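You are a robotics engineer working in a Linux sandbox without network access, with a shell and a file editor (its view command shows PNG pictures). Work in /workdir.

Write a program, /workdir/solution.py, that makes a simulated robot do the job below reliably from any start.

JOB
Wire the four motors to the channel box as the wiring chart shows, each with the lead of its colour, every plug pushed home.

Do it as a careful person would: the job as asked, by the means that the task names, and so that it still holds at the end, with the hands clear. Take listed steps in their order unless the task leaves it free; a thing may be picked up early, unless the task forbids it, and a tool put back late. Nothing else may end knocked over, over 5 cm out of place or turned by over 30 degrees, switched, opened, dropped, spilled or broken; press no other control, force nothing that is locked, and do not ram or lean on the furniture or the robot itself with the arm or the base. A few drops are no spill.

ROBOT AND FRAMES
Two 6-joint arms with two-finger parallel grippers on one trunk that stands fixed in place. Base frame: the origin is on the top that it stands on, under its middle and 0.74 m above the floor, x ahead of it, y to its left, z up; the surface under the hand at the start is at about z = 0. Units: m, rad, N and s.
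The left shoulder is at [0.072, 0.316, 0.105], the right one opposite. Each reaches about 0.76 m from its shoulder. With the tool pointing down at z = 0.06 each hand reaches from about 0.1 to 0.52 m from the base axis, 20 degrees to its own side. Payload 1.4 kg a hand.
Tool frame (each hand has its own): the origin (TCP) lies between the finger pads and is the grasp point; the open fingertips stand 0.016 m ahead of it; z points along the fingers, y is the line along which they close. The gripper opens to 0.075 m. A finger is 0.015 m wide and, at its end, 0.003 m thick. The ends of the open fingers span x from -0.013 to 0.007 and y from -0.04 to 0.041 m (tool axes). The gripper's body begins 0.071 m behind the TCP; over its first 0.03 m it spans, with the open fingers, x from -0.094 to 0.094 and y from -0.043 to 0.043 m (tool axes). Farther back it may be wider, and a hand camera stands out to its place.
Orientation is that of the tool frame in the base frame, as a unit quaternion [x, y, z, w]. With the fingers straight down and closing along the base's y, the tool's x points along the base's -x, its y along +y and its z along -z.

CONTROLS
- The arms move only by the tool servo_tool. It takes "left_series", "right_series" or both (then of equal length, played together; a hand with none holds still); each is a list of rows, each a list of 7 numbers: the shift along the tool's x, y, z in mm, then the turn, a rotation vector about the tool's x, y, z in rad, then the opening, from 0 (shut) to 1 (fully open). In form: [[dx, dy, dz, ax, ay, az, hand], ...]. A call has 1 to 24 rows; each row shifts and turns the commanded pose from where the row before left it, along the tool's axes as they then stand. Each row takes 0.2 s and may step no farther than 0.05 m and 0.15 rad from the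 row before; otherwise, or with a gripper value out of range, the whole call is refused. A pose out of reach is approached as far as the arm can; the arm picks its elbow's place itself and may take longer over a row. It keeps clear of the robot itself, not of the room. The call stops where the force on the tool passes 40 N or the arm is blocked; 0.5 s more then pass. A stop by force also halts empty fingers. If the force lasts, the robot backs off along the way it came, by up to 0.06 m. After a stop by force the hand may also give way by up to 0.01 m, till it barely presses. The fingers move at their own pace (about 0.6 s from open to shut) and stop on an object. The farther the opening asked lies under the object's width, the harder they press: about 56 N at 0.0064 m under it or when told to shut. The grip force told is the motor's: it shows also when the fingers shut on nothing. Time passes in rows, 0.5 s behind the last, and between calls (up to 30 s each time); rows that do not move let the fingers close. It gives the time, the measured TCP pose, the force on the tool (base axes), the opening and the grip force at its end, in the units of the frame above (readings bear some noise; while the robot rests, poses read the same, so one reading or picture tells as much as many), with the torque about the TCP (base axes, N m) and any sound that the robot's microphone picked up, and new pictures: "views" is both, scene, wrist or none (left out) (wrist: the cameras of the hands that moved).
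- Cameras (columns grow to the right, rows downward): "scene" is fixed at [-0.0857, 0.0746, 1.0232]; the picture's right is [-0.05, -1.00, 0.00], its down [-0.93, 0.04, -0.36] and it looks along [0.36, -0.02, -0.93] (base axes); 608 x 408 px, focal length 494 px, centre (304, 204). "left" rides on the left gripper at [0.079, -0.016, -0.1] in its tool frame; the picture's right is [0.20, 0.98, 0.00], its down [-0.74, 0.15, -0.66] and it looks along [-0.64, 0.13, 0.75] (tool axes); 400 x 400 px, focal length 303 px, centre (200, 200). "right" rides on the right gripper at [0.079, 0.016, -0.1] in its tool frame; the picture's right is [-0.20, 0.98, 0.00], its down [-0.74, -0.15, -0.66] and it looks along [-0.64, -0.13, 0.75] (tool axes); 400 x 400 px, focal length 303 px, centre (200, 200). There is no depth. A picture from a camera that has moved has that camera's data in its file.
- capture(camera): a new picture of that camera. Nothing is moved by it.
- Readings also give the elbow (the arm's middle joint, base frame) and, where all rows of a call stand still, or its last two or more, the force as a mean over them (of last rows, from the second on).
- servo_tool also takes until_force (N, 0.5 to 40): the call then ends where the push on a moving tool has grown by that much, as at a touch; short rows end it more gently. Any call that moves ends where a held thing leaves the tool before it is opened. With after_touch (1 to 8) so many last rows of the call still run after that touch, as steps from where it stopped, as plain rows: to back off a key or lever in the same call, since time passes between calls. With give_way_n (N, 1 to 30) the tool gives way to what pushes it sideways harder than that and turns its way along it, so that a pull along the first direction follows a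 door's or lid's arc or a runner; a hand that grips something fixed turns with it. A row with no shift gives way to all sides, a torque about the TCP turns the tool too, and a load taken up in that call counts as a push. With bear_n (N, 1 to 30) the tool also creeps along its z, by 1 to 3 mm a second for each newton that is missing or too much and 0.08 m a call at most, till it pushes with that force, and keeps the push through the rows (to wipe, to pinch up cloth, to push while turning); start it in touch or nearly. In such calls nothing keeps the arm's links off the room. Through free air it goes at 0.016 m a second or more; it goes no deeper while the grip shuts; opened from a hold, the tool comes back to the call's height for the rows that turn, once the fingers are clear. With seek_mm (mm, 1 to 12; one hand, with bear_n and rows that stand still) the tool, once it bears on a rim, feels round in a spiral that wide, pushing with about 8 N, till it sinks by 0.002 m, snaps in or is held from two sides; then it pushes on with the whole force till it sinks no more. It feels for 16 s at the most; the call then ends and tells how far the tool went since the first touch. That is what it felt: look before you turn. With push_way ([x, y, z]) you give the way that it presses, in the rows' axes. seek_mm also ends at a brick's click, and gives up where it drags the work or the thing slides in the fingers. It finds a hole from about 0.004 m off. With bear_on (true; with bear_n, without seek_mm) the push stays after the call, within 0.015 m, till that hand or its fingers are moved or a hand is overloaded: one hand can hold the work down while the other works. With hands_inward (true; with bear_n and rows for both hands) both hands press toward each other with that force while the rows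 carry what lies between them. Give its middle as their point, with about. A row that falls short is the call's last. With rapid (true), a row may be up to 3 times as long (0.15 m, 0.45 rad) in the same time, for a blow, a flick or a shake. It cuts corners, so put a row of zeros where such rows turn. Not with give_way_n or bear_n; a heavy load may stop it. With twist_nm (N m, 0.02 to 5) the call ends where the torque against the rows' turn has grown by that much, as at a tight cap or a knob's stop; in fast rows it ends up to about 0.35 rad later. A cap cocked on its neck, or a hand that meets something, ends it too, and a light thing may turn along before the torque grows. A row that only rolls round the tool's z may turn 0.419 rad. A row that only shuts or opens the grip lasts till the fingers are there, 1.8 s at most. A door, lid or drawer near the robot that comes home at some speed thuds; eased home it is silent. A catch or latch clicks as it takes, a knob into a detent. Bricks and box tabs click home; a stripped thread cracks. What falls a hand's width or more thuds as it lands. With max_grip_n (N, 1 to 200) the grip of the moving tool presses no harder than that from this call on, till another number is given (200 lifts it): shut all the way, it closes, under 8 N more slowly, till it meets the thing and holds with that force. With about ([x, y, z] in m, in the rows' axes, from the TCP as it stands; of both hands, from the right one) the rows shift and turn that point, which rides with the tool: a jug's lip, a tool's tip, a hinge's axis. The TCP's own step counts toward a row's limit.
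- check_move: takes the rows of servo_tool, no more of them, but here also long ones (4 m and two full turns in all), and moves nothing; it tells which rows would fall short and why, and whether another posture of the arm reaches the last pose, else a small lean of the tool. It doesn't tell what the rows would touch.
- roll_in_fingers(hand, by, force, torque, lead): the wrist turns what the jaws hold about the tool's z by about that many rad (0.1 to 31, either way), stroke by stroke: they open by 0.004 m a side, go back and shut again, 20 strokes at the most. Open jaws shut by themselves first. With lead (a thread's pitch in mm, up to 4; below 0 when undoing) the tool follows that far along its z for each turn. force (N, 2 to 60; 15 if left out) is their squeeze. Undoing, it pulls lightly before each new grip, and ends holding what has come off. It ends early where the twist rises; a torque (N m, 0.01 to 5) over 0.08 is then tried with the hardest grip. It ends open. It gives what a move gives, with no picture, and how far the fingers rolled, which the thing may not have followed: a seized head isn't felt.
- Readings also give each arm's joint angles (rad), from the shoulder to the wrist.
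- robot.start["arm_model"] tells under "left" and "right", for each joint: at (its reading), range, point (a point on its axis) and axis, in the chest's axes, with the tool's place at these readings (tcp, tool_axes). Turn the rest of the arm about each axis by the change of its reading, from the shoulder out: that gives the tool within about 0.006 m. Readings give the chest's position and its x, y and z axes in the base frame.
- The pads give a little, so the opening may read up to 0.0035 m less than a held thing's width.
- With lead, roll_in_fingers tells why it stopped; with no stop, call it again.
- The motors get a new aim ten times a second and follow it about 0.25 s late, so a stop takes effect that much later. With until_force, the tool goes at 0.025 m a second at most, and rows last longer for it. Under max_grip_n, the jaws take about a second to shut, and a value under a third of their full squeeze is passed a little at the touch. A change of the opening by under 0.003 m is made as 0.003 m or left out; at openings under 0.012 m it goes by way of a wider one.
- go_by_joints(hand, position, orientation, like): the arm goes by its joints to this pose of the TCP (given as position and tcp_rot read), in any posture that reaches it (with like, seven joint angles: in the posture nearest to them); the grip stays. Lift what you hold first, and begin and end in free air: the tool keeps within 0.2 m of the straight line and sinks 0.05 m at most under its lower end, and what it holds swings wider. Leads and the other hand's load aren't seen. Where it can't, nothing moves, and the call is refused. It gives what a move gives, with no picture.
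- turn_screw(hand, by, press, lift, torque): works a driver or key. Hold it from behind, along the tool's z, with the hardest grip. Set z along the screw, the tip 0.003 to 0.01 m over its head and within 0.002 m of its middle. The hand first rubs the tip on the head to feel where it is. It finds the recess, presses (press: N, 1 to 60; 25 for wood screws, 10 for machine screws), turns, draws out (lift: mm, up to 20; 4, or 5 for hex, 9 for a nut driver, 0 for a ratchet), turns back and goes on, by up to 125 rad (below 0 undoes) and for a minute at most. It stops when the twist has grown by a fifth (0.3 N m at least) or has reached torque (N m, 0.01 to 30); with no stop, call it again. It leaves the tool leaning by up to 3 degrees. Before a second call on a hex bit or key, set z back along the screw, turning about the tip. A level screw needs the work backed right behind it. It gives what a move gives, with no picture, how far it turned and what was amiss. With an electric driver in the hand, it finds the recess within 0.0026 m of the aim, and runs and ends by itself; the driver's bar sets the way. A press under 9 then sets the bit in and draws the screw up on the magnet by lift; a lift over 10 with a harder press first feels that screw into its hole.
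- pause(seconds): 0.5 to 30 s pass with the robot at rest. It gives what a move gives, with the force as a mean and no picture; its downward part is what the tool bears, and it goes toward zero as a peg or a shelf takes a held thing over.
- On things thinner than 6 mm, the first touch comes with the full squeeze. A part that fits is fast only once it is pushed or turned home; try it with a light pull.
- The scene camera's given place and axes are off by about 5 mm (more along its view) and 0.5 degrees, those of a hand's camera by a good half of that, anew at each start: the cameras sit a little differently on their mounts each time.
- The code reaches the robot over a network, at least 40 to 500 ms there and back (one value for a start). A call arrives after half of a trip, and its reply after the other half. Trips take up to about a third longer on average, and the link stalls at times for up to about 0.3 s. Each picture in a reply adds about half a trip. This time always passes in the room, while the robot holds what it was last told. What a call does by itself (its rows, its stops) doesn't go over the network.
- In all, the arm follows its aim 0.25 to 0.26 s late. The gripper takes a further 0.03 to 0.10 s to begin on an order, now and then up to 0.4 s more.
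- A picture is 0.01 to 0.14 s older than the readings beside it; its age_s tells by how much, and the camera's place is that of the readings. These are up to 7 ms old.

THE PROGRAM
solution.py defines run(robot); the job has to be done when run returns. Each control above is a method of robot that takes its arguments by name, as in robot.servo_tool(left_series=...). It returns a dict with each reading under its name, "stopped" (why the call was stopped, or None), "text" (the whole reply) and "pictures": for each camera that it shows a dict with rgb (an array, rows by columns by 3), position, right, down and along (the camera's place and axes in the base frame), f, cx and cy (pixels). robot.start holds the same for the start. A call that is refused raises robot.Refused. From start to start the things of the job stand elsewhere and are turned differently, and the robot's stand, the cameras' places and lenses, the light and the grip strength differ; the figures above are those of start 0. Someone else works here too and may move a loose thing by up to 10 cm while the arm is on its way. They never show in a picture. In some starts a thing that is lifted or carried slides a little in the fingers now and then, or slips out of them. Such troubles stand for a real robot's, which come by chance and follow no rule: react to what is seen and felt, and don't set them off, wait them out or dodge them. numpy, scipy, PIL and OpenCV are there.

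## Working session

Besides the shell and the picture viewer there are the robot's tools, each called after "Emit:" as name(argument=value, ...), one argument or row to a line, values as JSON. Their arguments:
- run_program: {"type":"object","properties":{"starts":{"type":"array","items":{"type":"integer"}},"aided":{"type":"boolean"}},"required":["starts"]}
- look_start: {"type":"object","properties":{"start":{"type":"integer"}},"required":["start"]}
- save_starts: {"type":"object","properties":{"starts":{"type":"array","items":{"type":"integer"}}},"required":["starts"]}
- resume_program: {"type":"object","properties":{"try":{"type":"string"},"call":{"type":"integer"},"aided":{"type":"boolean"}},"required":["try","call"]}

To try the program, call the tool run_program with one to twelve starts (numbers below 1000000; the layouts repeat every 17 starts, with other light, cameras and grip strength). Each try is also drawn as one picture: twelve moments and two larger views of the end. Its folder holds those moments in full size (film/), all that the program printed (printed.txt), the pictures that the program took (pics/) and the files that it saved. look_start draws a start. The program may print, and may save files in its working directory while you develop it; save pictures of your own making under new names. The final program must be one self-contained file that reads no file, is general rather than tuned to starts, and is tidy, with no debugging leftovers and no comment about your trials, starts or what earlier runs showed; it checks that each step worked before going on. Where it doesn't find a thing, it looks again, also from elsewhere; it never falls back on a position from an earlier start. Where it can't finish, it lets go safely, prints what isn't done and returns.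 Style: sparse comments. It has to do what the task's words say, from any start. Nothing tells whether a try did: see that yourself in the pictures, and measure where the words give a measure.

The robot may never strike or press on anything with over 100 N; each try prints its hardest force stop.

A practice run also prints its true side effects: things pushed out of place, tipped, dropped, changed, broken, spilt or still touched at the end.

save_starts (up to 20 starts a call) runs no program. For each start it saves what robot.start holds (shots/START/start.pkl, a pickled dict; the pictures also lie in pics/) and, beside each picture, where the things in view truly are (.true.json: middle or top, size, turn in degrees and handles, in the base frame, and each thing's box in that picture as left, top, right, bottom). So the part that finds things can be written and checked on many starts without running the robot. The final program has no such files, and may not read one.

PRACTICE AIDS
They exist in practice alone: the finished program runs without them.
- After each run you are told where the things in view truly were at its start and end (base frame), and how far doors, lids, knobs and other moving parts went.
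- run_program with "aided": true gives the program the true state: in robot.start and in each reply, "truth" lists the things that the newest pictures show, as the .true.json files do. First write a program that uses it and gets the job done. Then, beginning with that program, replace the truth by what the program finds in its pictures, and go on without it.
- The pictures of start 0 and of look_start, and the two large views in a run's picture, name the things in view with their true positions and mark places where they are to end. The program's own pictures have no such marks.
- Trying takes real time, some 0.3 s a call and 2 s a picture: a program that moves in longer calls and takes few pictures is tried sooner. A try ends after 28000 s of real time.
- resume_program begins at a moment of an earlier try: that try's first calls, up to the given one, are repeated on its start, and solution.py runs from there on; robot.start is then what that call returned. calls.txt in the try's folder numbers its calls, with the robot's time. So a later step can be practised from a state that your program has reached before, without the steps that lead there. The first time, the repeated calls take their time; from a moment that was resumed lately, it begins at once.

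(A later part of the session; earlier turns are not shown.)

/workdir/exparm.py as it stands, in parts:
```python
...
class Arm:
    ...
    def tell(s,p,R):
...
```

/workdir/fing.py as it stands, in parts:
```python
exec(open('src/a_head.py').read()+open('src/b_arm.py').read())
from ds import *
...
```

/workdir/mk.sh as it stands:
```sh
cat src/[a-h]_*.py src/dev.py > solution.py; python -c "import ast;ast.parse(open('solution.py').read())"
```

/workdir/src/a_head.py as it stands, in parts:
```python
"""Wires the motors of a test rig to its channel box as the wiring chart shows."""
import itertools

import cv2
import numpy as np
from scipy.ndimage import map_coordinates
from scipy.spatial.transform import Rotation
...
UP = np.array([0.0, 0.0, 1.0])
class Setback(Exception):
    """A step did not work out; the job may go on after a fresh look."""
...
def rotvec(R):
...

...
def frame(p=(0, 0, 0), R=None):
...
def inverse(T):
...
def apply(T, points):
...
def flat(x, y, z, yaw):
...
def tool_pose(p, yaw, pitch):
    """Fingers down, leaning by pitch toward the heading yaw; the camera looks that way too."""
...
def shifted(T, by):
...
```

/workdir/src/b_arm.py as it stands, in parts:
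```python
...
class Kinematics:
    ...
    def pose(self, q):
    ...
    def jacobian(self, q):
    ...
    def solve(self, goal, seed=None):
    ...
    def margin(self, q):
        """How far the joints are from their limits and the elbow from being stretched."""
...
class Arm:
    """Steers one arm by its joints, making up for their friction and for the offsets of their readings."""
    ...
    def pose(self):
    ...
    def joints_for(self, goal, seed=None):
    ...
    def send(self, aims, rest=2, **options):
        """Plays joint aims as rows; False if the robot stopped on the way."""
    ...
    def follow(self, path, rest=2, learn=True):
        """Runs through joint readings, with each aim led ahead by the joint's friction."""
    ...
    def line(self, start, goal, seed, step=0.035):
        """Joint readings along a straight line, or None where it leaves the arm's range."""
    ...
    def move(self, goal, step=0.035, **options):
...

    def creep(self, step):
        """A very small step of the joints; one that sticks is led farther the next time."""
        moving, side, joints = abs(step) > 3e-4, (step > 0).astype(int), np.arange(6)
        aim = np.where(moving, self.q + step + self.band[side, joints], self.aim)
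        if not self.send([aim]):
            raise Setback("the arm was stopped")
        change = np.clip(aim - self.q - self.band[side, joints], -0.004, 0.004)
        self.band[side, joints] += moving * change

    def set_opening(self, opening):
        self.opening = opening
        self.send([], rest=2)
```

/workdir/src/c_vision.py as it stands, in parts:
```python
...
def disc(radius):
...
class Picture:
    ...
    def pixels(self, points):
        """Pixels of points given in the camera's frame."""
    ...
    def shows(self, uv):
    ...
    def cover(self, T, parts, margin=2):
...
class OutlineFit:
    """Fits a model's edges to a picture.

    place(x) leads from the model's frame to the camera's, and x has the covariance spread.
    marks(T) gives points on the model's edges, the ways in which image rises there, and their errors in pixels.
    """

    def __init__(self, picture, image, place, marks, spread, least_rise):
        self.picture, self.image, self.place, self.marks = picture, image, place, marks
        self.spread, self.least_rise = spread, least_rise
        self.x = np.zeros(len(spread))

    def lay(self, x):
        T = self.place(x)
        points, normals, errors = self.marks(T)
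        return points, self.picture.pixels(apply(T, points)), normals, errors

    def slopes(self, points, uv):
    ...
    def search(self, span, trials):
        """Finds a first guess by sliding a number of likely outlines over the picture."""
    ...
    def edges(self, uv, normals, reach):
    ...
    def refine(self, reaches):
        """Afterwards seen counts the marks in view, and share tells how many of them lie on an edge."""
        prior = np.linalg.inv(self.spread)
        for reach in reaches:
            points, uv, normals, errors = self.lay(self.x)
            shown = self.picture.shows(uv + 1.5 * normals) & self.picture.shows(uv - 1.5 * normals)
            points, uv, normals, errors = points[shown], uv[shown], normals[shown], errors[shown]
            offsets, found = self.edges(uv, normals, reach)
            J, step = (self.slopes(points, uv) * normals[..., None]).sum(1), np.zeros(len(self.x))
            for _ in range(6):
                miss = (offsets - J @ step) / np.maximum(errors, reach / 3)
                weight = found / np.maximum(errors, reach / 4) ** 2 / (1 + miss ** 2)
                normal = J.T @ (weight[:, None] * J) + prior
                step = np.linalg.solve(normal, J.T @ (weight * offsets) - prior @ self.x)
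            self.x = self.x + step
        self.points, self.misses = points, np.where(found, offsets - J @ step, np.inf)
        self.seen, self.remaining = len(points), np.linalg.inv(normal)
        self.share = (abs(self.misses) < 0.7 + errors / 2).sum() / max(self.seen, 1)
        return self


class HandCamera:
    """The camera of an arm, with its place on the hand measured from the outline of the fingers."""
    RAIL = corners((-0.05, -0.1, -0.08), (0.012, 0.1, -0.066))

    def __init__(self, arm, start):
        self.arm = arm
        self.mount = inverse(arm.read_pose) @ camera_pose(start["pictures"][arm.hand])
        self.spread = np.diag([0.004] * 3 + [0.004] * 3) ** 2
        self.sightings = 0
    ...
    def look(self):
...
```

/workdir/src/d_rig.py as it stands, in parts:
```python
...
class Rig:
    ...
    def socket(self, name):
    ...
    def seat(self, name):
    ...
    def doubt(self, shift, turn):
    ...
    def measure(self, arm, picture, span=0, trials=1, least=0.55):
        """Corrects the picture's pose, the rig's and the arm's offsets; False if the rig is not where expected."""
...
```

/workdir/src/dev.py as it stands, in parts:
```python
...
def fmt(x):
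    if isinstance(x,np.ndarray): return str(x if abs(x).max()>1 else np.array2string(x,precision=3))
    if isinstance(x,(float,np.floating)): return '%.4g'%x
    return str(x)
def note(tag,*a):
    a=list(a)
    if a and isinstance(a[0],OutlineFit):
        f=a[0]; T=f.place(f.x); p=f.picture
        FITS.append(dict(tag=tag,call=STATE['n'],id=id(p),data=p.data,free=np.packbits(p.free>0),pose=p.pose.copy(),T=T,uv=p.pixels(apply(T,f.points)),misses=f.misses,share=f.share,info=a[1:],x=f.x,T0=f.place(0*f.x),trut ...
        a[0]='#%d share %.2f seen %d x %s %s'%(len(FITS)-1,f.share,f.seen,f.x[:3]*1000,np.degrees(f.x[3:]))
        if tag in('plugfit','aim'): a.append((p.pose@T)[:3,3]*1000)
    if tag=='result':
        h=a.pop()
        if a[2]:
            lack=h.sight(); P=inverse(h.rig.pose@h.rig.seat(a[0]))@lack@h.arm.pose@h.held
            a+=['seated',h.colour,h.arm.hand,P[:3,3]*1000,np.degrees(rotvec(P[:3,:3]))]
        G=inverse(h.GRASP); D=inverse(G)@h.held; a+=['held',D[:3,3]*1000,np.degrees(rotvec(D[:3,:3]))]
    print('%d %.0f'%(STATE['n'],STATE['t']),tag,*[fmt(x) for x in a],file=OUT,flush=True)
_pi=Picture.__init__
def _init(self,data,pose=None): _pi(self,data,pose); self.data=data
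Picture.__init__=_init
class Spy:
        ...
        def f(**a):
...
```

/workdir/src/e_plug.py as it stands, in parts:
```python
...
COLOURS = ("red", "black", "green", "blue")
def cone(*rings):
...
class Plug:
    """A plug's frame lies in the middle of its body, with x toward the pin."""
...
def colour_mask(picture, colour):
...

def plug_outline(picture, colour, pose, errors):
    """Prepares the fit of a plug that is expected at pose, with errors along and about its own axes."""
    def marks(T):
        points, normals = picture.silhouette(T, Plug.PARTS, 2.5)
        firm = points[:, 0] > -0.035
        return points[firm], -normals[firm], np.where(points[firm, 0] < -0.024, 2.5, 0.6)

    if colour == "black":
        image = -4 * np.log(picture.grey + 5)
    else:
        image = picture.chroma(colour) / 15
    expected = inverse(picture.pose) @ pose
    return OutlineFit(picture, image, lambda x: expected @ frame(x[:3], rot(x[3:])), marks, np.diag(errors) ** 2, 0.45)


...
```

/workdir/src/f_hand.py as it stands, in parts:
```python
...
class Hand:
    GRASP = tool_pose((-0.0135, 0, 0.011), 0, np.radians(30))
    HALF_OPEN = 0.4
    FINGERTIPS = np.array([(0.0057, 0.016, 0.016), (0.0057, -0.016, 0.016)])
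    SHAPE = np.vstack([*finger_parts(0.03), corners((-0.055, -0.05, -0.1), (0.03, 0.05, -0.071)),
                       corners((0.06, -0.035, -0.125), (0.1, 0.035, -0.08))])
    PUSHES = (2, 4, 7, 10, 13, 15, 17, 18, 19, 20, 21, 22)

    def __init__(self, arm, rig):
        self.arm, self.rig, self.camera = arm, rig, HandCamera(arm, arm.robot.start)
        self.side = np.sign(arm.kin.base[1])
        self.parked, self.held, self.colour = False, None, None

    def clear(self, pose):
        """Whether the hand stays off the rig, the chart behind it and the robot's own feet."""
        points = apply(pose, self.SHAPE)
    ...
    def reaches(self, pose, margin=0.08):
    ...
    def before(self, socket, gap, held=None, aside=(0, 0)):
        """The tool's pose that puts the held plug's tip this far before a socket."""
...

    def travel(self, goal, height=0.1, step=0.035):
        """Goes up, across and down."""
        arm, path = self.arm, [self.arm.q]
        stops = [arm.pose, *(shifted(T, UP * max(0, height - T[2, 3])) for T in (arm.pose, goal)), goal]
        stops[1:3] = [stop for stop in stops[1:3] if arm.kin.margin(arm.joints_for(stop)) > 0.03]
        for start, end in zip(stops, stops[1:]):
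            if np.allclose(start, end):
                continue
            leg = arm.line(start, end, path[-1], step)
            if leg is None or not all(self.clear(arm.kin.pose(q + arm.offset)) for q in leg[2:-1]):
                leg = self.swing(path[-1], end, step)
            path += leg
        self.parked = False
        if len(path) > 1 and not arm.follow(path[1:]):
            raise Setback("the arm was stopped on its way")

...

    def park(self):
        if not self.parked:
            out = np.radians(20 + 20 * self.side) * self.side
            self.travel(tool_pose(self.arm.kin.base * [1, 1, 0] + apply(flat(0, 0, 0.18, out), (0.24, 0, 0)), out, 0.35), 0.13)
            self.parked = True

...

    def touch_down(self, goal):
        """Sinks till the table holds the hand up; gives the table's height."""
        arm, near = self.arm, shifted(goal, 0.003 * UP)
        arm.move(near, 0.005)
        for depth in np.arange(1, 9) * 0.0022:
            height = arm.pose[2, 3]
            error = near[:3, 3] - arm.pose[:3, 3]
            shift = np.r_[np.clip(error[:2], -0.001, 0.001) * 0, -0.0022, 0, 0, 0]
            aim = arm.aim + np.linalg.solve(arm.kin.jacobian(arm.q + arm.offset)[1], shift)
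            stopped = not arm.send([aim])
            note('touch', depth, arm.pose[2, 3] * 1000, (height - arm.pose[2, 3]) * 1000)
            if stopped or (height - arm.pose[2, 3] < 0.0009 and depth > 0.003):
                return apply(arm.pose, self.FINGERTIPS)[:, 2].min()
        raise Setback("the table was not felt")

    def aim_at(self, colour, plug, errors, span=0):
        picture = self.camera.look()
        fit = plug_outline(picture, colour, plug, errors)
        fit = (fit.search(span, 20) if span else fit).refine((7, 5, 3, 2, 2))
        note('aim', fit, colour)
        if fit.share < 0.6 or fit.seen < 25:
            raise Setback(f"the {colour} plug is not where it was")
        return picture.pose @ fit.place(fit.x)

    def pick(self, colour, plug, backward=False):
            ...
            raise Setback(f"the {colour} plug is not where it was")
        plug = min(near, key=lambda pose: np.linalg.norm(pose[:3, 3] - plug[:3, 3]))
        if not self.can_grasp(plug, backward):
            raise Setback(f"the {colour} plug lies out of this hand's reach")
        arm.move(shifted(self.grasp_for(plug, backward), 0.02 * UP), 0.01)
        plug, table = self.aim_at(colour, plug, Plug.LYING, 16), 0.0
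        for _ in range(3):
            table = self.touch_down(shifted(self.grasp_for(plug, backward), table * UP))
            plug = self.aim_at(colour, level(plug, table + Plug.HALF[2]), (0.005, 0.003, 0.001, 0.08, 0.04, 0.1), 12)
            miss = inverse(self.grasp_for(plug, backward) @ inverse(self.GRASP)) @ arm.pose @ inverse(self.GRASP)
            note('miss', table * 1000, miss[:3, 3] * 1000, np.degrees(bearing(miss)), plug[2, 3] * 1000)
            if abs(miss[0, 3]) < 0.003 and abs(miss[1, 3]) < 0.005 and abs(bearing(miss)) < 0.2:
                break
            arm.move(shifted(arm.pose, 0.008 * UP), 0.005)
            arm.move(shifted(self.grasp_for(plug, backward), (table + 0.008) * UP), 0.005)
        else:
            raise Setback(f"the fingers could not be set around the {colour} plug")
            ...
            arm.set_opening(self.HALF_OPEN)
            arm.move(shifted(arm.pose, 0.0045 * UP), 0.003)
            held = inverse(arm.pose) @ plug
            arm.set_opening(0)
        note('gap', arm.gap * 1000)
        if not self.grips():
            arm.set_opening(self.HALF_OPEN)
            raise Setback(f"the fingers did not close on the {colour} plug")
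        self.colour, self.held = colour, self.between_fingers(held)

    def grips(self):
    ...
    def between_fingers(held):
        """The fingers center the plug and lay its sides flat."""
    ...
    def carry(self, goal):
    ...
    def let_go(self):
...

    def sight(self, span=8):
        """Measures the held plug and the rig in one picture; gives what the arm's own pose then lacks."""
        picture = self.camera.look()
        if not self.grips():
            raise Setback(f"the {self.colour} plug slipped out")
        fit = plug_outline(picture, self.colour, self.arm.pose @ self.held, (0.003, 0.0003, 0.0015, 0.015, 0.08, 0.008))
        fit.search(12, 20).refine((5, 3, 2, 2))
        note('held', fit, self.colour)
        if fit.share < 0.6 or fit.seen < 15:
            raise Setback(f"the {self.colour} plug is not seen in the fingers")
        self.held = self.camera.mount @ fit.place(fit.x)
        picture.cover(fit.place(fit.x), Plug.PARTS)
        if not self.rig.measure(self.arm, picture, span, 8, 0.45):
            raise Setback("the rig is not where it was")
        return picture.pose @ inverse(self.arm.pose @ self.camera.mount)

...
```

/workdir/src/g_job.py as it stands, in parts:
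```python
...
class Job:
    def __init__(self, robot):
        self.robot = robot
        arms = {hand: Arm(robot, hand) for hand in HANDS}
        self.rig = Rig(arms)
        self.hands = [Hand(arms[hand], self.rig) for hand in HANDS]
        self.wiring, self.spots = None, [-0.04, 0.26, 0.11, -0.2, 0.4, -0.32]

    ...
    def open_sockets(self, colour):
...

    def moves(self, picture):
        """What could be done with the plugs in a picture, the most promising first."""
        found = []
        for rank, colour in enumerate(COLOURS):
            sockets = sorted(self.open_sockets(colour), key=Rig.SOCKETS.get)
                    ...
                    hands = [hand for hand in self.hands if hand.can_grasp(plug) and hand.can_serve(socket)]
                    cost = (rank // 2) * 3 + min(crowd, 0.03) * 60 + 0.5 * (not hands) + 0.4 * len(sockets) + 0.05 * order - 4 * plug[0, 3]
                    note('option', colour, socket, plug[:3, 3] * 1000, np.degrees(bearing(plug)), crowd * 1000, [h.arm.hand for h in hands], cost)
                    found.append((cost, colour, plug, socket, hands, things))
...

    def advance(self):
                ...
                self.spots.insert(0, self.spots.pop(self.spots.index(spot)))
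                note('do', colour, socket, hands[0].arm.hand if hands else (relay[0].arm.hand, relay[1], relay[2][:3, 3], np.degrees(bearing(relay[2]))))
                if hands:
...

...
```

```bash
cd /workdir && python - <<'E'
s=open('src/b_arm.py').read()
s=s[:s.index("    def creep(self")]+s[s.index("    def set_opening("):]
open('src/b_arm.py','w').write(s)

s=open('src/c_vision.py').read()
old=s[s.index("        prior = np.linalg.inv(self.spread)\n        for reach in reaches:"):s.index("class HandCamera")]
new='''        prior = block_diag(np.linalg.inv(self.spread), self.BLOOM ** -2)
        for reach in reaches:
            points, uv, normals, errors = self.lay(self.x)
            shown = self.picture.shows(uv + 1.5 * normals) & self.picture.shows(uv - 1.5 * normals)
            points, uv, normals, errors = points[shown], uv[shown], normals[shown], errors[shown]
            offsets, found = self.edges(uv, normals, reach)
            J, step = np.c_[(self.slopes(points, uv) * normals[..., None]).sum(1), np.ones(len(uv))], np.zeros(len(prior))
            for _ in range(6):
                miss = (offsets - J @ step) / np.maximum(errors, reach / 3)
                weight = found / np.maximum(errors, reach / 4) ** 2 / (1 + miss ** 2)
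                normal = J.T @ (weight[:, None] * J) + prior
                step = np.linalg.solve(normal, J.T @ (weight * offsets) - prior[:, :-1] @ self.x)
            self.x = self.x + step[:-1]
        self.points, self.misses, self.bloom = points, np.where(found, offsets - J @ step, np.inf), step[-1]
        self.seen, self.remaining = len(points), np.linalg.inv(normal)[:-1, :-1]
        self.share = (abs(self.misses) < 0.7 + errors / 2).sum() / max(self.seen, 1)
        return self


'''
s=s.replace(old,new)
s=s.replace('''their errors in pixels.
    """
''','''their errors in pixels.
    All edges may lie up to about BLOOM pixels toward their dark or bright side.
    """
    BLOOM = 0.3
''')
open('src/c_vision.py','w').write(s)
s=open('src/a_head.py').read()
s=s.replace("from scipy.ndimage","from scipy.linalg import block_diag\nfrom scipy.ndimage")
open('src/a_head.py','w').write(s)

s=open('src/e_plug.py').read()
s=s.replace("image = -4 * np.log(picture.grey + 5)","image = -4 * np.log(picture.rgb.max(2) + 5)")
s=s.replace("def plug_outline(picture, colour, pose, errors):","def plug_outline(picture, colour, pose, errors, spacing=2.5):").replace("Plug.PARTS, 2.5)","Plug.PARTS, spacing)")
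open('src/e_plug.py','w').write(s)

s=open('src/f_hand.py').read()
s=s.replace("GRASP = tool_pose((-0.0135, 0, 0.011), 0, np.radians(30))","GRASP = tool_pose((-0.0135, 0, 0.0115), 0, np.radians(30))")
s=s.replace("FINGERTIPS = np.array([(0.0057, 0.016, 0.016), (0.0057, -0.016, 0.016)])","FINGERTIPS = np.array([(0.0057, 0.016, 0.0166), (0.0057, -0.016, 0.0166)])")
old=s[s.index("    def travel("):s.index("    def park(")]
new='''    def route(self, stops, step):
        """Joint readings through the stops, on straight lines or else by the joints; None if something is in the way."""
        arm, path = self.arm, [self.arm.q]
        for start, end in zip(stops, stops[1:]):
            leg, last = arm.line(start, end, path[-1], step), arm.joints_for(end)
            if leg is None and arm.kin.margin(last) < 0.03:
                return None
            if leg is None:
                leg = list(np.linspace(path[-1], last, int(abs(last - path[-1]).max() / (2.5 * step)) + 2)[1:])
            poses = [arm.kin.pose(q + arm.offset) for q in leg[1:-1]]
            if not all(self.clear(pose) and pose[2, 3] > min(start[2, 3], end[2, 3]) - 0.02 for pose in poses):
                return None
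            path += [] if np.allclose(start, end) else leg
        return path[1:]

    def travel(self, goal, height=0.1, step=0.035):
        """Goes up, across and down; if need be the hand turns at a place with more room."""
        arm, base = self.arm, self.arm.kin.base
        ends = [shifted(T, UP * max(0, height - T[2, 3])) for T in (arm.pose, goal)]
        ends = [end if self.reaches(end, 0.03) else T for end, T in zip(ends, (arm.pose, goal))]
        detours = [[]]
        for share in (1, 0.5, 0):
            out = (ends[1] * share + ends[0] * (1 - share))[:3, 3] - base
            place = apply(flat(base[0], base[1], height + 0.01, np.arctan2(out[1], out[0])), (0.24, 0, 0))
            detours.append([frame(place, end[:3, :3]) for end in ends])
        for detour in detours:
            path = self.route([arm.pose, ends[0], *detour, ends[1], goal], step)
            if path is not None:
                break
        else:
            raise Setback("no free way was found")
        self.parked = False
        if path and not arm.follow(path):
            raise Setback("the arm was stopped on its way")

'''
s=s.replace(old,new)
old=s[s.index("    def touch_down("):s.index("    def aim_at(")]
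new='''    def touch_down(self, goal):
        """Sinks till the table holds the hand up; gives the table's height."""
        arm = self.arm
        arm.move(shifted(goal, 0.003 * UP), 0.005, learn=False)
        down, sunk = np.linalg.solve(arm.kin.jacobian(arm.q + arm.offset)[1], np.r_[-0.003 * UP, 0, 0, 0]), []
        for _ in range(7):
            height = arm.pose[2, 3]
            stopped = not arm.send([arm.aim + down])
            sunk.append(height - arm.pose[2, 3])
            note('touch', arm.pose[2, 3] * 1000, sunk[-1] * 1000)
            if stopped or (len(sunk) > 1 and sunk[-1] < 0.0006 and sum(sunk) < 0.003 * len(sunk) - 0.0035):
                return apply(arm.pose, self.FINGERTIPS)[:, 2].min()
        raise Setback("the table was not felt")

'''
s=s.replace(old,new)
s=s.replace("(0.005, 0.003, 0.001, 0.08, 0.04, 0.1), 12)","(0.005, 0.003, 0.0005, 0.08, 0.04, 0.1), 12)")
s=s.replace("self.colour, self.held = colour, self.between_fingers(held)","self.colour = colour\n        self.held = self.gripped = self.between_fingers(held)")
s=s.replace("self.parked, self.held, self.colour = False, None, None","self.parked, self.held, self.gripped, self.colour = False, None, None, None")
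old=s[s.index("    def sight("):]
new='''    def measure_plug(self, picture):
        """Corrects where the plug sits in the fingers; False if the picture does not tell."""
        view = copy.copy(picture)
        for colour in COLOURS:
            if colour not in ("black", self.colour):
                view.free = view.free * (1 - cv2.dilate(colour_mask(picture, colour).astype(np.uint8), disc(2)))
        if self.colour == "black":
            view.cover(inverse(picture.pose) @ self.rig.pose, [cone((0, 0.003)) + self.rig.socket(name) for name in Rig.SOCKETS], 2)
        tool = picture.pose @ inverse(self.camera.mount)
        firm = plug_outline(view, self.colour, tool @ self.gripped, self.FIRM, 1.5).refine((3, 2, 2))
        slid = plug_outline(view, self.colour, tool @ self.gripped, self.SLID, 1.5).search(14, 24).refine((4, 3, 2, 2))
        note('held', firm, self.colour)
        note('slid', slid, self.colour)
        if slid.share > max(0.8, firm.share + 0.15) and slid.seen > 0.7 * firm.seen:
            self.held = self.gripped = self.camera.mount @ slid.place(slid.x)
        elif firm.share > 0.55 and firm.seen > 20:
            self.held = self.camera.mount @ firm.place(firm.x)
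        else:
            return False
        return True

    def sight(self, span=8):
        """Measures the held plug and the rig in one picture; gives what the arm's own pose then lacks."""
        picture = self.camera.look()
        if not self.grips():
            raise Setback(f"the {self.colour} plug slipped out")
        picture.cover(inverse(self.camera.mount) @ self.held, Plug.PARTS, 0) if False else None
        rig_view = copy.copy(picture)
        rig_view.cover(inverse(self.camera.mount) @ self.held, Plug.PARTS, 4)
        if not self.rig.measure(self.arm, rig_view, span, 8, 0.45):
            raise Setback("the rig is not where it was")
        picture.pose = rig_view.pose
        self.measure_plug(picture)
        return picture.pose @ inverse(self.arm.pose @ self.camera.mount)

    def run_up(self, goal, trim, beyond=0.0):
        """Backs off and comes up to the goal in one go, so that no joint sticks on the way."""
        arm, end = self.arm, self.arm.joints_for(goal)
        if arm.kin.margin(end) < 0.02:
            raise Setback(f"the {self.colour} plug sits askew in the fingers")
        forward = np.linalg.solve(arm.kin.jacobian(end + arm.offset)[1], np.r_[self.rig.pose[:3, 0], 0, 0, 0])
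        side = np.where(forward > 0, 1, -1)
        run = side * np.maximum(abs(forward) * 0.011, 0.7 * Arm.FRICTION)
        lead = side * (arm.band[1] - arm.band[0]) / 2
        start, last = end + arm.band.mean(0) - run, end + arm.band.mean(0) + lead + trim
        back = np.where(side * (arm.q - end + run) > 0, -lead, lead)
        aims = [start + back, start + back, start + lead + trim, last - forward * 0.004, last]
        if not arm.send(aims + [last + forward * beyond] * (beyond > 0)):
            raise Setback("the arm was stopped")
        return end - arm.q

    def line_up(self, socket, aside, lack):
        """Practises the last stretch till the plug's tip arrives on the socket's axis, then sets it in."""
        trim, axes = np.zeros(6), self.rig.pose[:3, :3]
        for attempt in range(7):
            goal = inverse(lack) @ self.before(socket, self.STANDOFF, self.held, aside)
            self.run_up(goal, trim)
            trim += np.clip(self.arm.joints_for(goal) - self.arm.q, -0.015, 0.015) * 0.7 / (1 + 0.2 * attempt)
            if attempt == 0:
                lack = self.sight()
            error = (apply(self.rig.pose, self.rig.socket(socket) + [0, *aside]) - apply(lack @ self.arm.pose @ self.held, Plug.TIP)) @ axes
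            note('line', error * 1000)
            if attempt and np.hypot(*error[1:]) < 0.0005 + 0.0001 * attempt:
                break
        goal = inverse(lack) @ self.before(socket, self.STANDOFF, self.held, aside)
        self.run_up(goal, trim, self.STANDOFF + 0.003)
        note('set', (apply(self.rig.pose, self.rig.socket(socket) + [0, *aside]) - apply(lack @ self.arm.pose @ self.held, Plug.TIP)) @ axes * 1000)
        return (apply(lack @ self.arm.pose @ self.held, Plug.TIP) - self.rig.pose[:3, 3]) @ axes[:, 0]

    def push(self, depth):
        """Pushes straight on with rising force; True once the plug has snapped home."""
        arm, way = self.arm, self.rig.pose[:3, 0]
        J = arm.kin.jacobian(arm.q + arm.offset)[1]
        forward, per_newton = np.linalg.solve(J, np.r_[way, 0, 0, 0]), way @ J[:3] / arm.STIFFNESS
        base = arm.aim - forward * max(0, 0.003 - depth)
        origin, heard, force = arm.pose[:3, 3], len(arm.sounds), 2

        def advance():
            return (arm.pose[:3, 3] - origin) @ way

        def press(forces):
            return arm.send([base + forward * advance() + per_newton * f for f in forces], rest=1)

        for goal in self.PUSHES:
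            free = press(np.linspace(force, goal, 3)[1:])
            force, home = goal, any("snap" in sound for sound in arm.sounds[heard:])
            note('push', force, (advance() + depth) * 1000, ((arm.pose[:3, 3] - origin) @ self.rig.pose[:3, 1:3]) * 1000)
            if home or not free or (force >= 13 and advance() + depth < 0.0003 * force):
                break
        if free:
            press(np.linspace(force, 0, 5)[1:])
        self.rig.doubt(0.001, 0.003)
        return home

    def insert(self, socket):
        arm = self.arm
        self.carry(shifted(self.before(socket, 0.022, self.held), 0.025 * UP))
        lack = self.sight(20)
        for aside in 0.0015 * np.array([(0, 0), (0, 0), (0, -1), (0, 1), (1, 0), (-1, 0)]):
            if not self.reaches(inverse(lack) @ self.before(socket, -0.008, self.held), 0.03):
                raise Setback(f"the {self.colour} plug sits askew in the fingers")
            near = inverse(lack) @ self.before(socket, 0.01, self.held, aside)
            arm.move(frame([*near[:2, 3], max(near[2, 3], arm.pose[2, 3])], near[:3, :3]), 0.008, rest=0)
            arm.move(near, 0.008)
            home = self.push(self.line_up(socket, aside, lack))
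            note('result', socket, aside * 1000, home, self)
            if home:
                self.rig.taken.add(socket)
                return self.let_go()
            arm.move(shifted(arm.pose, -0.026 * self.rig.pose[:3, 0]), 0.004)
            lack = self.sight()
        raise Setback(f"the {self.colour} plug did not go into socket {socket}")
'''
new=new.replace("        picture.cover(inverse(self.camera.mount) @ self.held, Plug.PARTS, 0) if False else None\n","")
s=s.replace(old,new)
s=s.replace("    PUSHES = (2, 4, 7, 10, 13, 15, 17, 18, 19, 20, 21, 22)\n","""    FIRM, SLID = (0.0025, 0.0002, 0.0005, 0.01, 0.04, 0.006), (0.005, 0.0002, 0.002, 0.01, 0.15, 0.006)
    STANDOFF = 0.0045
    PUSHES = (4, 7, 10, 13, 15, 17, 18, 19, 20, 21, 22)
""")
open('src/f_hand.py','w').write(s)
s=open('src/a_head.py').read()
s=s.replace("import itertools\n","import copy\nimport itertools\n")
open('src/a_head.py','w').write(s)

s=open('src/g_job.py').read()
old=s[s.index("                    cost = (rank // 2)"):s.index("                    note('option'")]
new='''                    cost = (min(crowd, 0.03) * 40 + 0.1 * (not hands) + 0.02 * order - 4 * plug[0, 3]
                            + 0.4 * self.would_bar(colour, plug, socket) + self.failures(plug))
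'''
s=s.replace(old,new)
s=s.replace("for rank, colour in enumerate(COLOURS):","for colour in COLOURS:")
s=s.replace('''    def moves(self, picture):''','''    def would_bar(self, colour, plug, socket):
        """Whether the lead would then hang before empty sockets, though its plug lies in no other lead's way."""
        empty = [y for name, y in Rig.SOCKETS.items() if name not in self.rig.taken and name not in self.wiring[colour]]
        low, high = sorted(Rig.SOCKETS[name] for name in self.wiring[colour])
        along = apply(inverse(self.rig.pose), plug[:3, 3])[1]
        return (self.open_sockets(colour) == [socket] and any(low < y < high for y in empty)
                and all(abs(along - y) > 0.07 for y in empty))

    def failures(self, plug):
        return sum(np.linalg.norm(plug[:3, 3] - place) < 0.015 for place in self.tried)

    def moves(self, picture):''')
s=s.replace("self.wiring, self.spots = None,","self.wiring, self.tried, self.spots = None, [],")
s=s.replace("                note('do',","                self.tried.append(plug[:3, 3])\n                note('do',")
open('src/g_job.py','w').write(s)

s=open('src/dev.py').read()
old=s[s.index("        if a[2]:"):s.index("        G=inverse(h.GRASP)")]
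new='''        if a[2]:
            keep=h.held,h.gripped,h.rig.place,h.rig.spread,[A.offset for A in h.rig.arms.values()]
            try:
                lack=h.sight(); S=inverse(lack@h.arm.pose)@h.rig.pose@h.rig.seat(a[0]); P=inverse(S)@keep[0]; Q=inverse(S)@h.held
                a+=['err',h.colour,h.arm.hand,apply(P,Plug.TIP)*1000-Plug.TIP*1000,np.degrees(rotvec(P[:3,:3])),'seated',Q[:3,3]*1000]; FITS[-1].update(seat=inverse(h.camera.mount)@S,mount=h.camera.mount,gripped=keep[1])
            except Setback: pass
            h.held,h.gripped=keep[:2]
'''
s=s.replace(old,new)
s=s.replace("a[0]='#%d share %.2f seen %d x %s %s'%(len(FITS)-1,f.share,f.seen,f.x[:3]*1000,np.degrees(f.x[3:]))","a[0]='#%d share %.2f seen %d bloom %.2f x %s %s'%(len(FITS)-1,f.share,f.seen,f.bloom,f.x[:3]*1000,np.degrees(f.x[3:]))")
s=s.replace("return str(x if abs(x).max()>1 else np.array2string(x,precision=3))","return '['+' '.join('%.1f'%v if abs(x).max()>0.6 else '%.3f'%v for v in x.ravel())+']'")
open('src/dev.py','w').write(s)
E
sh mk.sh; python t2.py | grep rig | head -5
```

```text
17  l m3 [ 0.  -1.1  0.3] -1 -1 -1 -1 -1 r m3 [-0.2  1.4  0.1] -1 -1 -1 -1 -1 rig err [-8.35  6.02] 0.9 2.1
18  l m3 [-0.1 -0.6  0. ] -1 -1 -1 -1 -1 r m3 [-0.2  1.3  0.2] -1 -1 -1 -1 -1 rig err [ 10.18 -10.09] -2.0 1.9
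19  l m3 [-0.2 -1.6  0.6] -1 -1 -1 -1 -1 r m3 [0.  1.5 0. ] -1 -1 -1 -1 -1 rig err [-1.42 -6.89] -1.6 1.9
20  l m3 [-0.1 -1.3  0.1] -1 -1 -1 -1 -1 r m3 [0.3 0.6 0.1] -1 -1 -1 -1 -1 rig err [-3.36  0.43] 0.6 1.8
21  l m3 [ 0.1 -0.6  0. ] -1 -1 -1 -1 -1 r m3 [-0.1  0.8  0. ] -1 -1 -1 -1 -1 rig err [2.5  9.67] 2.0 1.6Traceback (most recent call last):
  File "/workdir/t2.py", line 21, in <module>
    pickle.dump([(st,h,o['pictures'][h],f.picture.free.astype(np.uint8),inverse(rp)@f.picture.pose,q,m,o[h+'_force']) for st,h,o,f,q,m,rp in ALL],open('views.pkl','wb'))
                                        ^^^^^^^^^
AttributeError: 'NoneType' object has no attribute 'picture'
```

Emit:
run_program(
  starts=[21,24,25,27],
  aided=true,
)

```text
start 21: the program ran to its end; ended at 462 s after 256 calls; force stops 0; side effects: red lead a is still touched; picture: runs/019_start21/film.png
truly, at the start (base frame, m): blue lead middle [0.217, 0.401, 0.01]; blue plug middle [0.202, 0.51, 0.006], turned 20.0 degrees; blue plug middle [0.241, 0.51, 0.006], turned 8.0 degrees; red lead middle [0.32, 0.003, 0.006]; red plug middle [0.248, 0.086, 0.008], turned 34.0 degrees; red plug middle [0.279, 0.105, 0.006], turned -21.0 degrees; green lead middle [0.294, 0.376, 0.01]; green plug middle [0.283, 0.485, 0.006], turned 17.0 degrees; green plug middle [0.323, 0.483, 0.006], turned 5.0 degrees; black lead middle [0.285, 0.076, 0.005]; black plug middle [0.245, 0.179, 0.006], turned -76.0 degrees; black plug middle [0.284, 0.187, 0.006], turned -9.0 degrees; teal club t-shirt middle [0.319, -0.331, 0.032], its own corners (two of the hem, then the upper outer ends) [[0.315, -0.252, 0.001], [0.323, -0.324, 0.001], [0.221, -0.38, 0.001], [0.396, -0.276, 0.001]],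 the middle of its top edge [0.297, -0.415, 0.005], 20% lying open; motor test rig middle [0.445, 0.2, 0.045], turned -90.0 degrees; wiring chart middle [0.6, 0.2, 0.133], turned -90.0 degrees
truly, at the end (base frame, m): blue lead middle [0.217, 0.401, 0.01]; blue plug middle [0.202, 0.51, 0.006], turned 20.0 degrees; blue plug middle [0.241, 0.51, 0.006], turned 8.0 degrees; red lead middle [0.232, 0.052, 0.006]; red plug middle [0.315, -0.003, 0.008], turned 91.0 degrees; red plug middle [0.322, 0.114, 0.006], turned -127.0 degrees; green lead middle [0.294, 0.376, 0.01]; black lead middle [0.283, 0.095, 0.015]; black plug middle [0.39, 0.14, 0.028], turned -3.0 degrees; black plug middle [0.39, 0.07, 0.028], turned 8.0 degrees; motor test rig middle [0.446, 0.2, 0.045], turned -90.0 degrees; teal club t-shirt middle [0.319, -0.331, 0.032], its own corners (two of the hem, then the upper outer ends) [[0.315, -0.252, 0.001], [0.323, -0.324, 0.001], [0.221, -0.38, 0.001], [0.396, -0.276, 0.001]], the middle of its top edge [0.297, -0.415, 0.005], 20% lying open; wiring chart middle [0.6, 0.2, 0.133], turned -90.0 degrees
crash

start 24: the program ran to its end; ended at 703 s after 387 calls; force stops 0; side effects: none; picture: runs/019_start24/film.png
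truly, at the start (base frame, m): blue lead middle [0.226, 0.173, 0.01]; blue plug middle [0.197, 0.279, 0.006], turned 28.0 degrees; blue plug middle [0.236, 0.284, 0.006], turned 15.0 degrees; red lead middle [0.275, -0.139, 0.01]; red plug middle [0.259, -0.03, 0.006], turned 20.0 degrees; red plug middle [0.299, -0.03, 0.006], turned 8.0 degrees; green lead middle [0.304, 0.077, 0.01]; green plug middle [0.283, 0.184, 0.006], turned 23.0 degrees; green plug middle [0.322, 0.186, 0.006], turned 11.0 degrees; black lead middle [0.219, -0.145, 0.01]; black plug middle [0.183, -0.041, 0.006], turned 31.0 degrees; black plug middle [0.223, -0.034, 0.006], turned 18.0 degrees; teal club t-shirt middle [0.319, -0.531, 0.032], its own corners (two of the hem, then the upper outer ends) [[0.315, -0.452, 0.001], [0.323, -0.524, 0.001], [0.221, -0.58, 0.001], [0.396, -0.476, 0.001]], the middle of its top edge [0.297, -0.615, 0.005], 20% lying open; motor test rig middle [0.445, 0.0, 0.045], turned -90.0 degrees; wiring chart middle [0.6, 0.0, 0.133], turned -90.0 degrees
truly, at the end (base frame, m): blue lead middle [0.276, 0.079, 0.015]; blue plug middle [0.377, 0.096, 0.006], turned -82.0 degrees; blue plug middle [0.39, 0.06, 0.028], turned 85.0 degrees; red lead middle [0.333, -0.117, 0.02]; red plug middle [0.388, 0.019, 0.028], turned 69.0 degrees; red plug middle [0.39, -0.205, 0.028], turned 21.0 degrees; green lead middle [0.297, 0.092, 0.018]; green plug middle [0.39, 0.205, 0.028], turned -45.0 degrees; green plug middle [0.39, -0.02, 0.028], turned -77.0 degrees; black lead middle [0.323, -0.136, 0.019]; black plug middle [0.39, -0.129, 0.028], turned -85.0 degrees; black plug middle [0.39, -0.06, 0.028], turned 20.0 degrees; teal club t-shirt middle [0.319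, -0.531, 0.032], its own corners (two of the hem, then the upper outer ends) [[0.315, -0.452, 0.001], [0.323, -0.524, 0.001], [0.221, -0.58, 0.001], [0.396, -0.476, 0.001]], the middle of its top edge [0.297, -0.615, 0.005], 20% lying open; motor test rig middle [0.446, 0.0, 0.045], turned -90.0 degrees; wiring chart middle [0.6, 0.0, 0.133], turned -90.0 degrees
plugged: ['1', '2', '3', '4', 'FAN', 'LEFT', 'RIGHT', 'WINCH']

start 25: the program ran to its end; ended at 1246 s after 658 calls; force stops 0; side effects: none; picture: runs/019_start25/film.png
truly, at the start (base frame, m): blue lead middle [0.217, 0.401, 0.01]; blue plug middle [0.202, 0.51, 0.006], turned 20.0 degrees; blue plug middle [0.241, 0.51, 0.006], turned 8.0 degrees; red lead middle [0.274, -0.007, 0.01]; red plug middle [0.254, 0.101, 0.006], turned 23.0 degrees; red plug middle [0.294, 0.102, 0.006], turned 10.0 degrees; green lead middle [0.331, 0.401, 0.01]; green plug middle [0.287, 0.501, 0.006], turned 36.0 degrees; green plug middle [0.325, 0.511, 0.006], turned 23.0 degrees; black lead middle [0.249, 0.081, 0.009]; black plug middle [0.198, 0.179, 0.006], turned 39.0 degrees; black plug middle [0.236, 0.191, 0.006], turned 26.0 degrees; teal club t-shirt middle [0.319, -0.331, 0.032], its own corners (two of the hem, then the upper outer ends) [[0.315, -0.252, 0.001], [0.323, -0.324, 0.001], [0.221, -0.38, 0.001], [0.396, -0.276, 0.001]], the middle of its top edge [0.297, -0.415, 0.005], 20% lying open
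truly, at the end (base frame, m): blue lead middle [0.271, 0.32, 0.021]; blue plug middle [0.379, 0.356, 0.028], turned -55.0 degrees; blue plug middle [0.379, 0.286, 0.028], turned 61.0 degrees; red lead middle [0.303, 0.134, 0.021]; red plug middle [0.379, 0.021, 0.027], turned 2.0 degrees; red plug middle [0.379, 0.246, 0.028], turned 152.0 degrees; green lead middle [0.346, 0.303, 0.012]; green plug middle [0.379, 0.206, 0.028], turned 134.0 degrees; green plug middle [0.379, 0.431, 0.028], turned 112.0 degrees; black lead middle [0.274, 0.151, 0.017]; black plug middle [0.379, 0.166, 0.028], turned 38.0 degrees; black plug middle [0.379, 0.096, 0.028], turned 19.0 degrees; teal club t-shirt middle [0.319, -0.331, 0.032], its own corners (two of the hem, then the upper outer ends) [[0.315, -0.252, 0.001], [0.323, -0.324, 0.001], [0.221, -0.38, 0.001], [0.396, -0.276, 0.001]], the middle of its top edge [0.297, -0.415, 0.005], 20% lying open; motor test rig middle [0.435, 0.226, 0.045], turned -90.0 degrees
plugged: ['1', '2', '3', '4', 'FAN', 'LEFT', 'RIGHT', 'WINCH']

start 27: the program ran to its end; ended at 521 s after 315 calls; force stops 0; side effects: none; picture: runs/019_start27/film.png
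truly, at the start (base frame, m): blue lead middle [0.225, 0.346, 0.01]; blue plug middle [0.197, 0.452, 0.006], turned 27.0 degrees; blue plug middle [0.236, 0.457, 0.006], turned 15.0 degrees; red lead middle [0.273, 0.012, 0.01]; red plug middle [0.259, 0.12, 0.006], turned 19.0 degrees; red plug middle [0.299, 0.12, 0.006], turned 9.0 degrees; green lead middle [0.308, 0.296, 0.01]; green plug middle [0.296, 0.405, 0.006], turned 18.0 degrees; green plug middle [0.336, 0.403, 0.006], turned 5.0 degrees; black lead middle [0.269, -0.068, 0.01]; black plug middle [0.238, 0.038, 0.006], turned 29.0 degrees; black plug middle [0.278, 0.043, 0.006], turned 0.0 degrees; motor test rig middle [0.439, 0.174, 0.045], turned -91.0 degrees; teal club t-shirt middle [0.319, -0.381, 0.032], its own corners (two of the hem, then the upper outer ends) [[0.315, -0.302, 0.001], [0.323, -0.374, 0.001], [0.221, -0.43, 0.001], [0.396, -0.326, 0.001]], the middle of its top edge [0.297, -0.465, 0.005], 20% lying open; wiring chart middle [0.608, 0.184, 0.133], turned -87.0 degrees
truly, at the end (base frame, m): blue lead middle [0.277, 0.271, 0.022]; blue plug middle [0.385, 0.305, 0.028], turned 96.0 degrees; blue plug middle [0.384, 0.235, 0.028], turned -14.0 degrees; red lead middle [0.332, 0.097, 0.021]; red plug middle [0.384, 0.195, 0.028], turned 35.0 degrees; red plug middle [0.38, -0.029, 0.028], turned -85.0 degrees; green lead middle [0.292, 0.268, 0.019]; green plug middle [0.386, 0.38, 0.028], turned 132.0 degrees; green plug middle [0.383, 0.155, 0.028], turned 73.0 degrees; black lead middle [0.275, 0.08, 0.023]; black plug middle [0.383, 0.115, 0.028], turned -90.0 degrees; black plug middle [0.382, 0.045, 0.028], turned -91.0 degrees; teal club t-shirt middle [0.319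, -0.381, 0.032], its own corners (two of the hem, then the upper outer ends) [[0.315, -0.302, 0.001], [0.323, -0.374, 0.001], [0.221, -0.43, 0.001], [0.396, -0.326, 0.001]], the middle of its top edge [0.297, -0.465, 0.005], 20% lying open; motor test rig middle [0.439, 0.174, 0.045], turned -91.0 degrees; wiring chart middle [0.608, 0.184, 0.133], turned -87.0 degrees
plugged: ['1', '2', '3', '4', 'FAN', 'LEFT', 'RIGHT', 'WINCH']
```

```bash
cd /workdir && ls && wc -l src/*.py && ls runs | tail -20
```

```text
F.pkl
G.pkl
P.pkl
V.pkl
an1.py
an2.py
an3.py
ba.py
ba2.py
ba3.py
ba4.py
c1.py
ds.py
e10.py
e11.py
e12.py
e13.py
e14.py
e2.py
e3.py
e4.py
e5.py
e6.py
e7.py
e8.py
e9.py
exparm.py
expbase.py
fing.py
fmt.py
fv.py
kin.py
mk.sh
mont.py
off.py
pics
reach.py
runs
shots
show.py
solution.py
src
start0
t1.py
t2.py
t3.py
t4.py
t5.py
t6.py
t7.py
t8.py
t9.py
v
views.pkl
vis.py
   67 src/a_head.py
  155 src/b_arm.py
  213 src/c_vision.py
  137 src/d_rig.py
   45 src/dev.py
  107 src/e_plug.py
  301 src/f_hand.py
  188 src/g_job.py
 1213 total
015_start22
015_start23
015_start24
015_start25
016_start25
016_start26
016_start27
016_start28
016_start29
016_start30
016_start31
016_start32
016_start33
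017_start17
017_start24
018_start17
019_start21
019_start24
019_start25
019_start27
```

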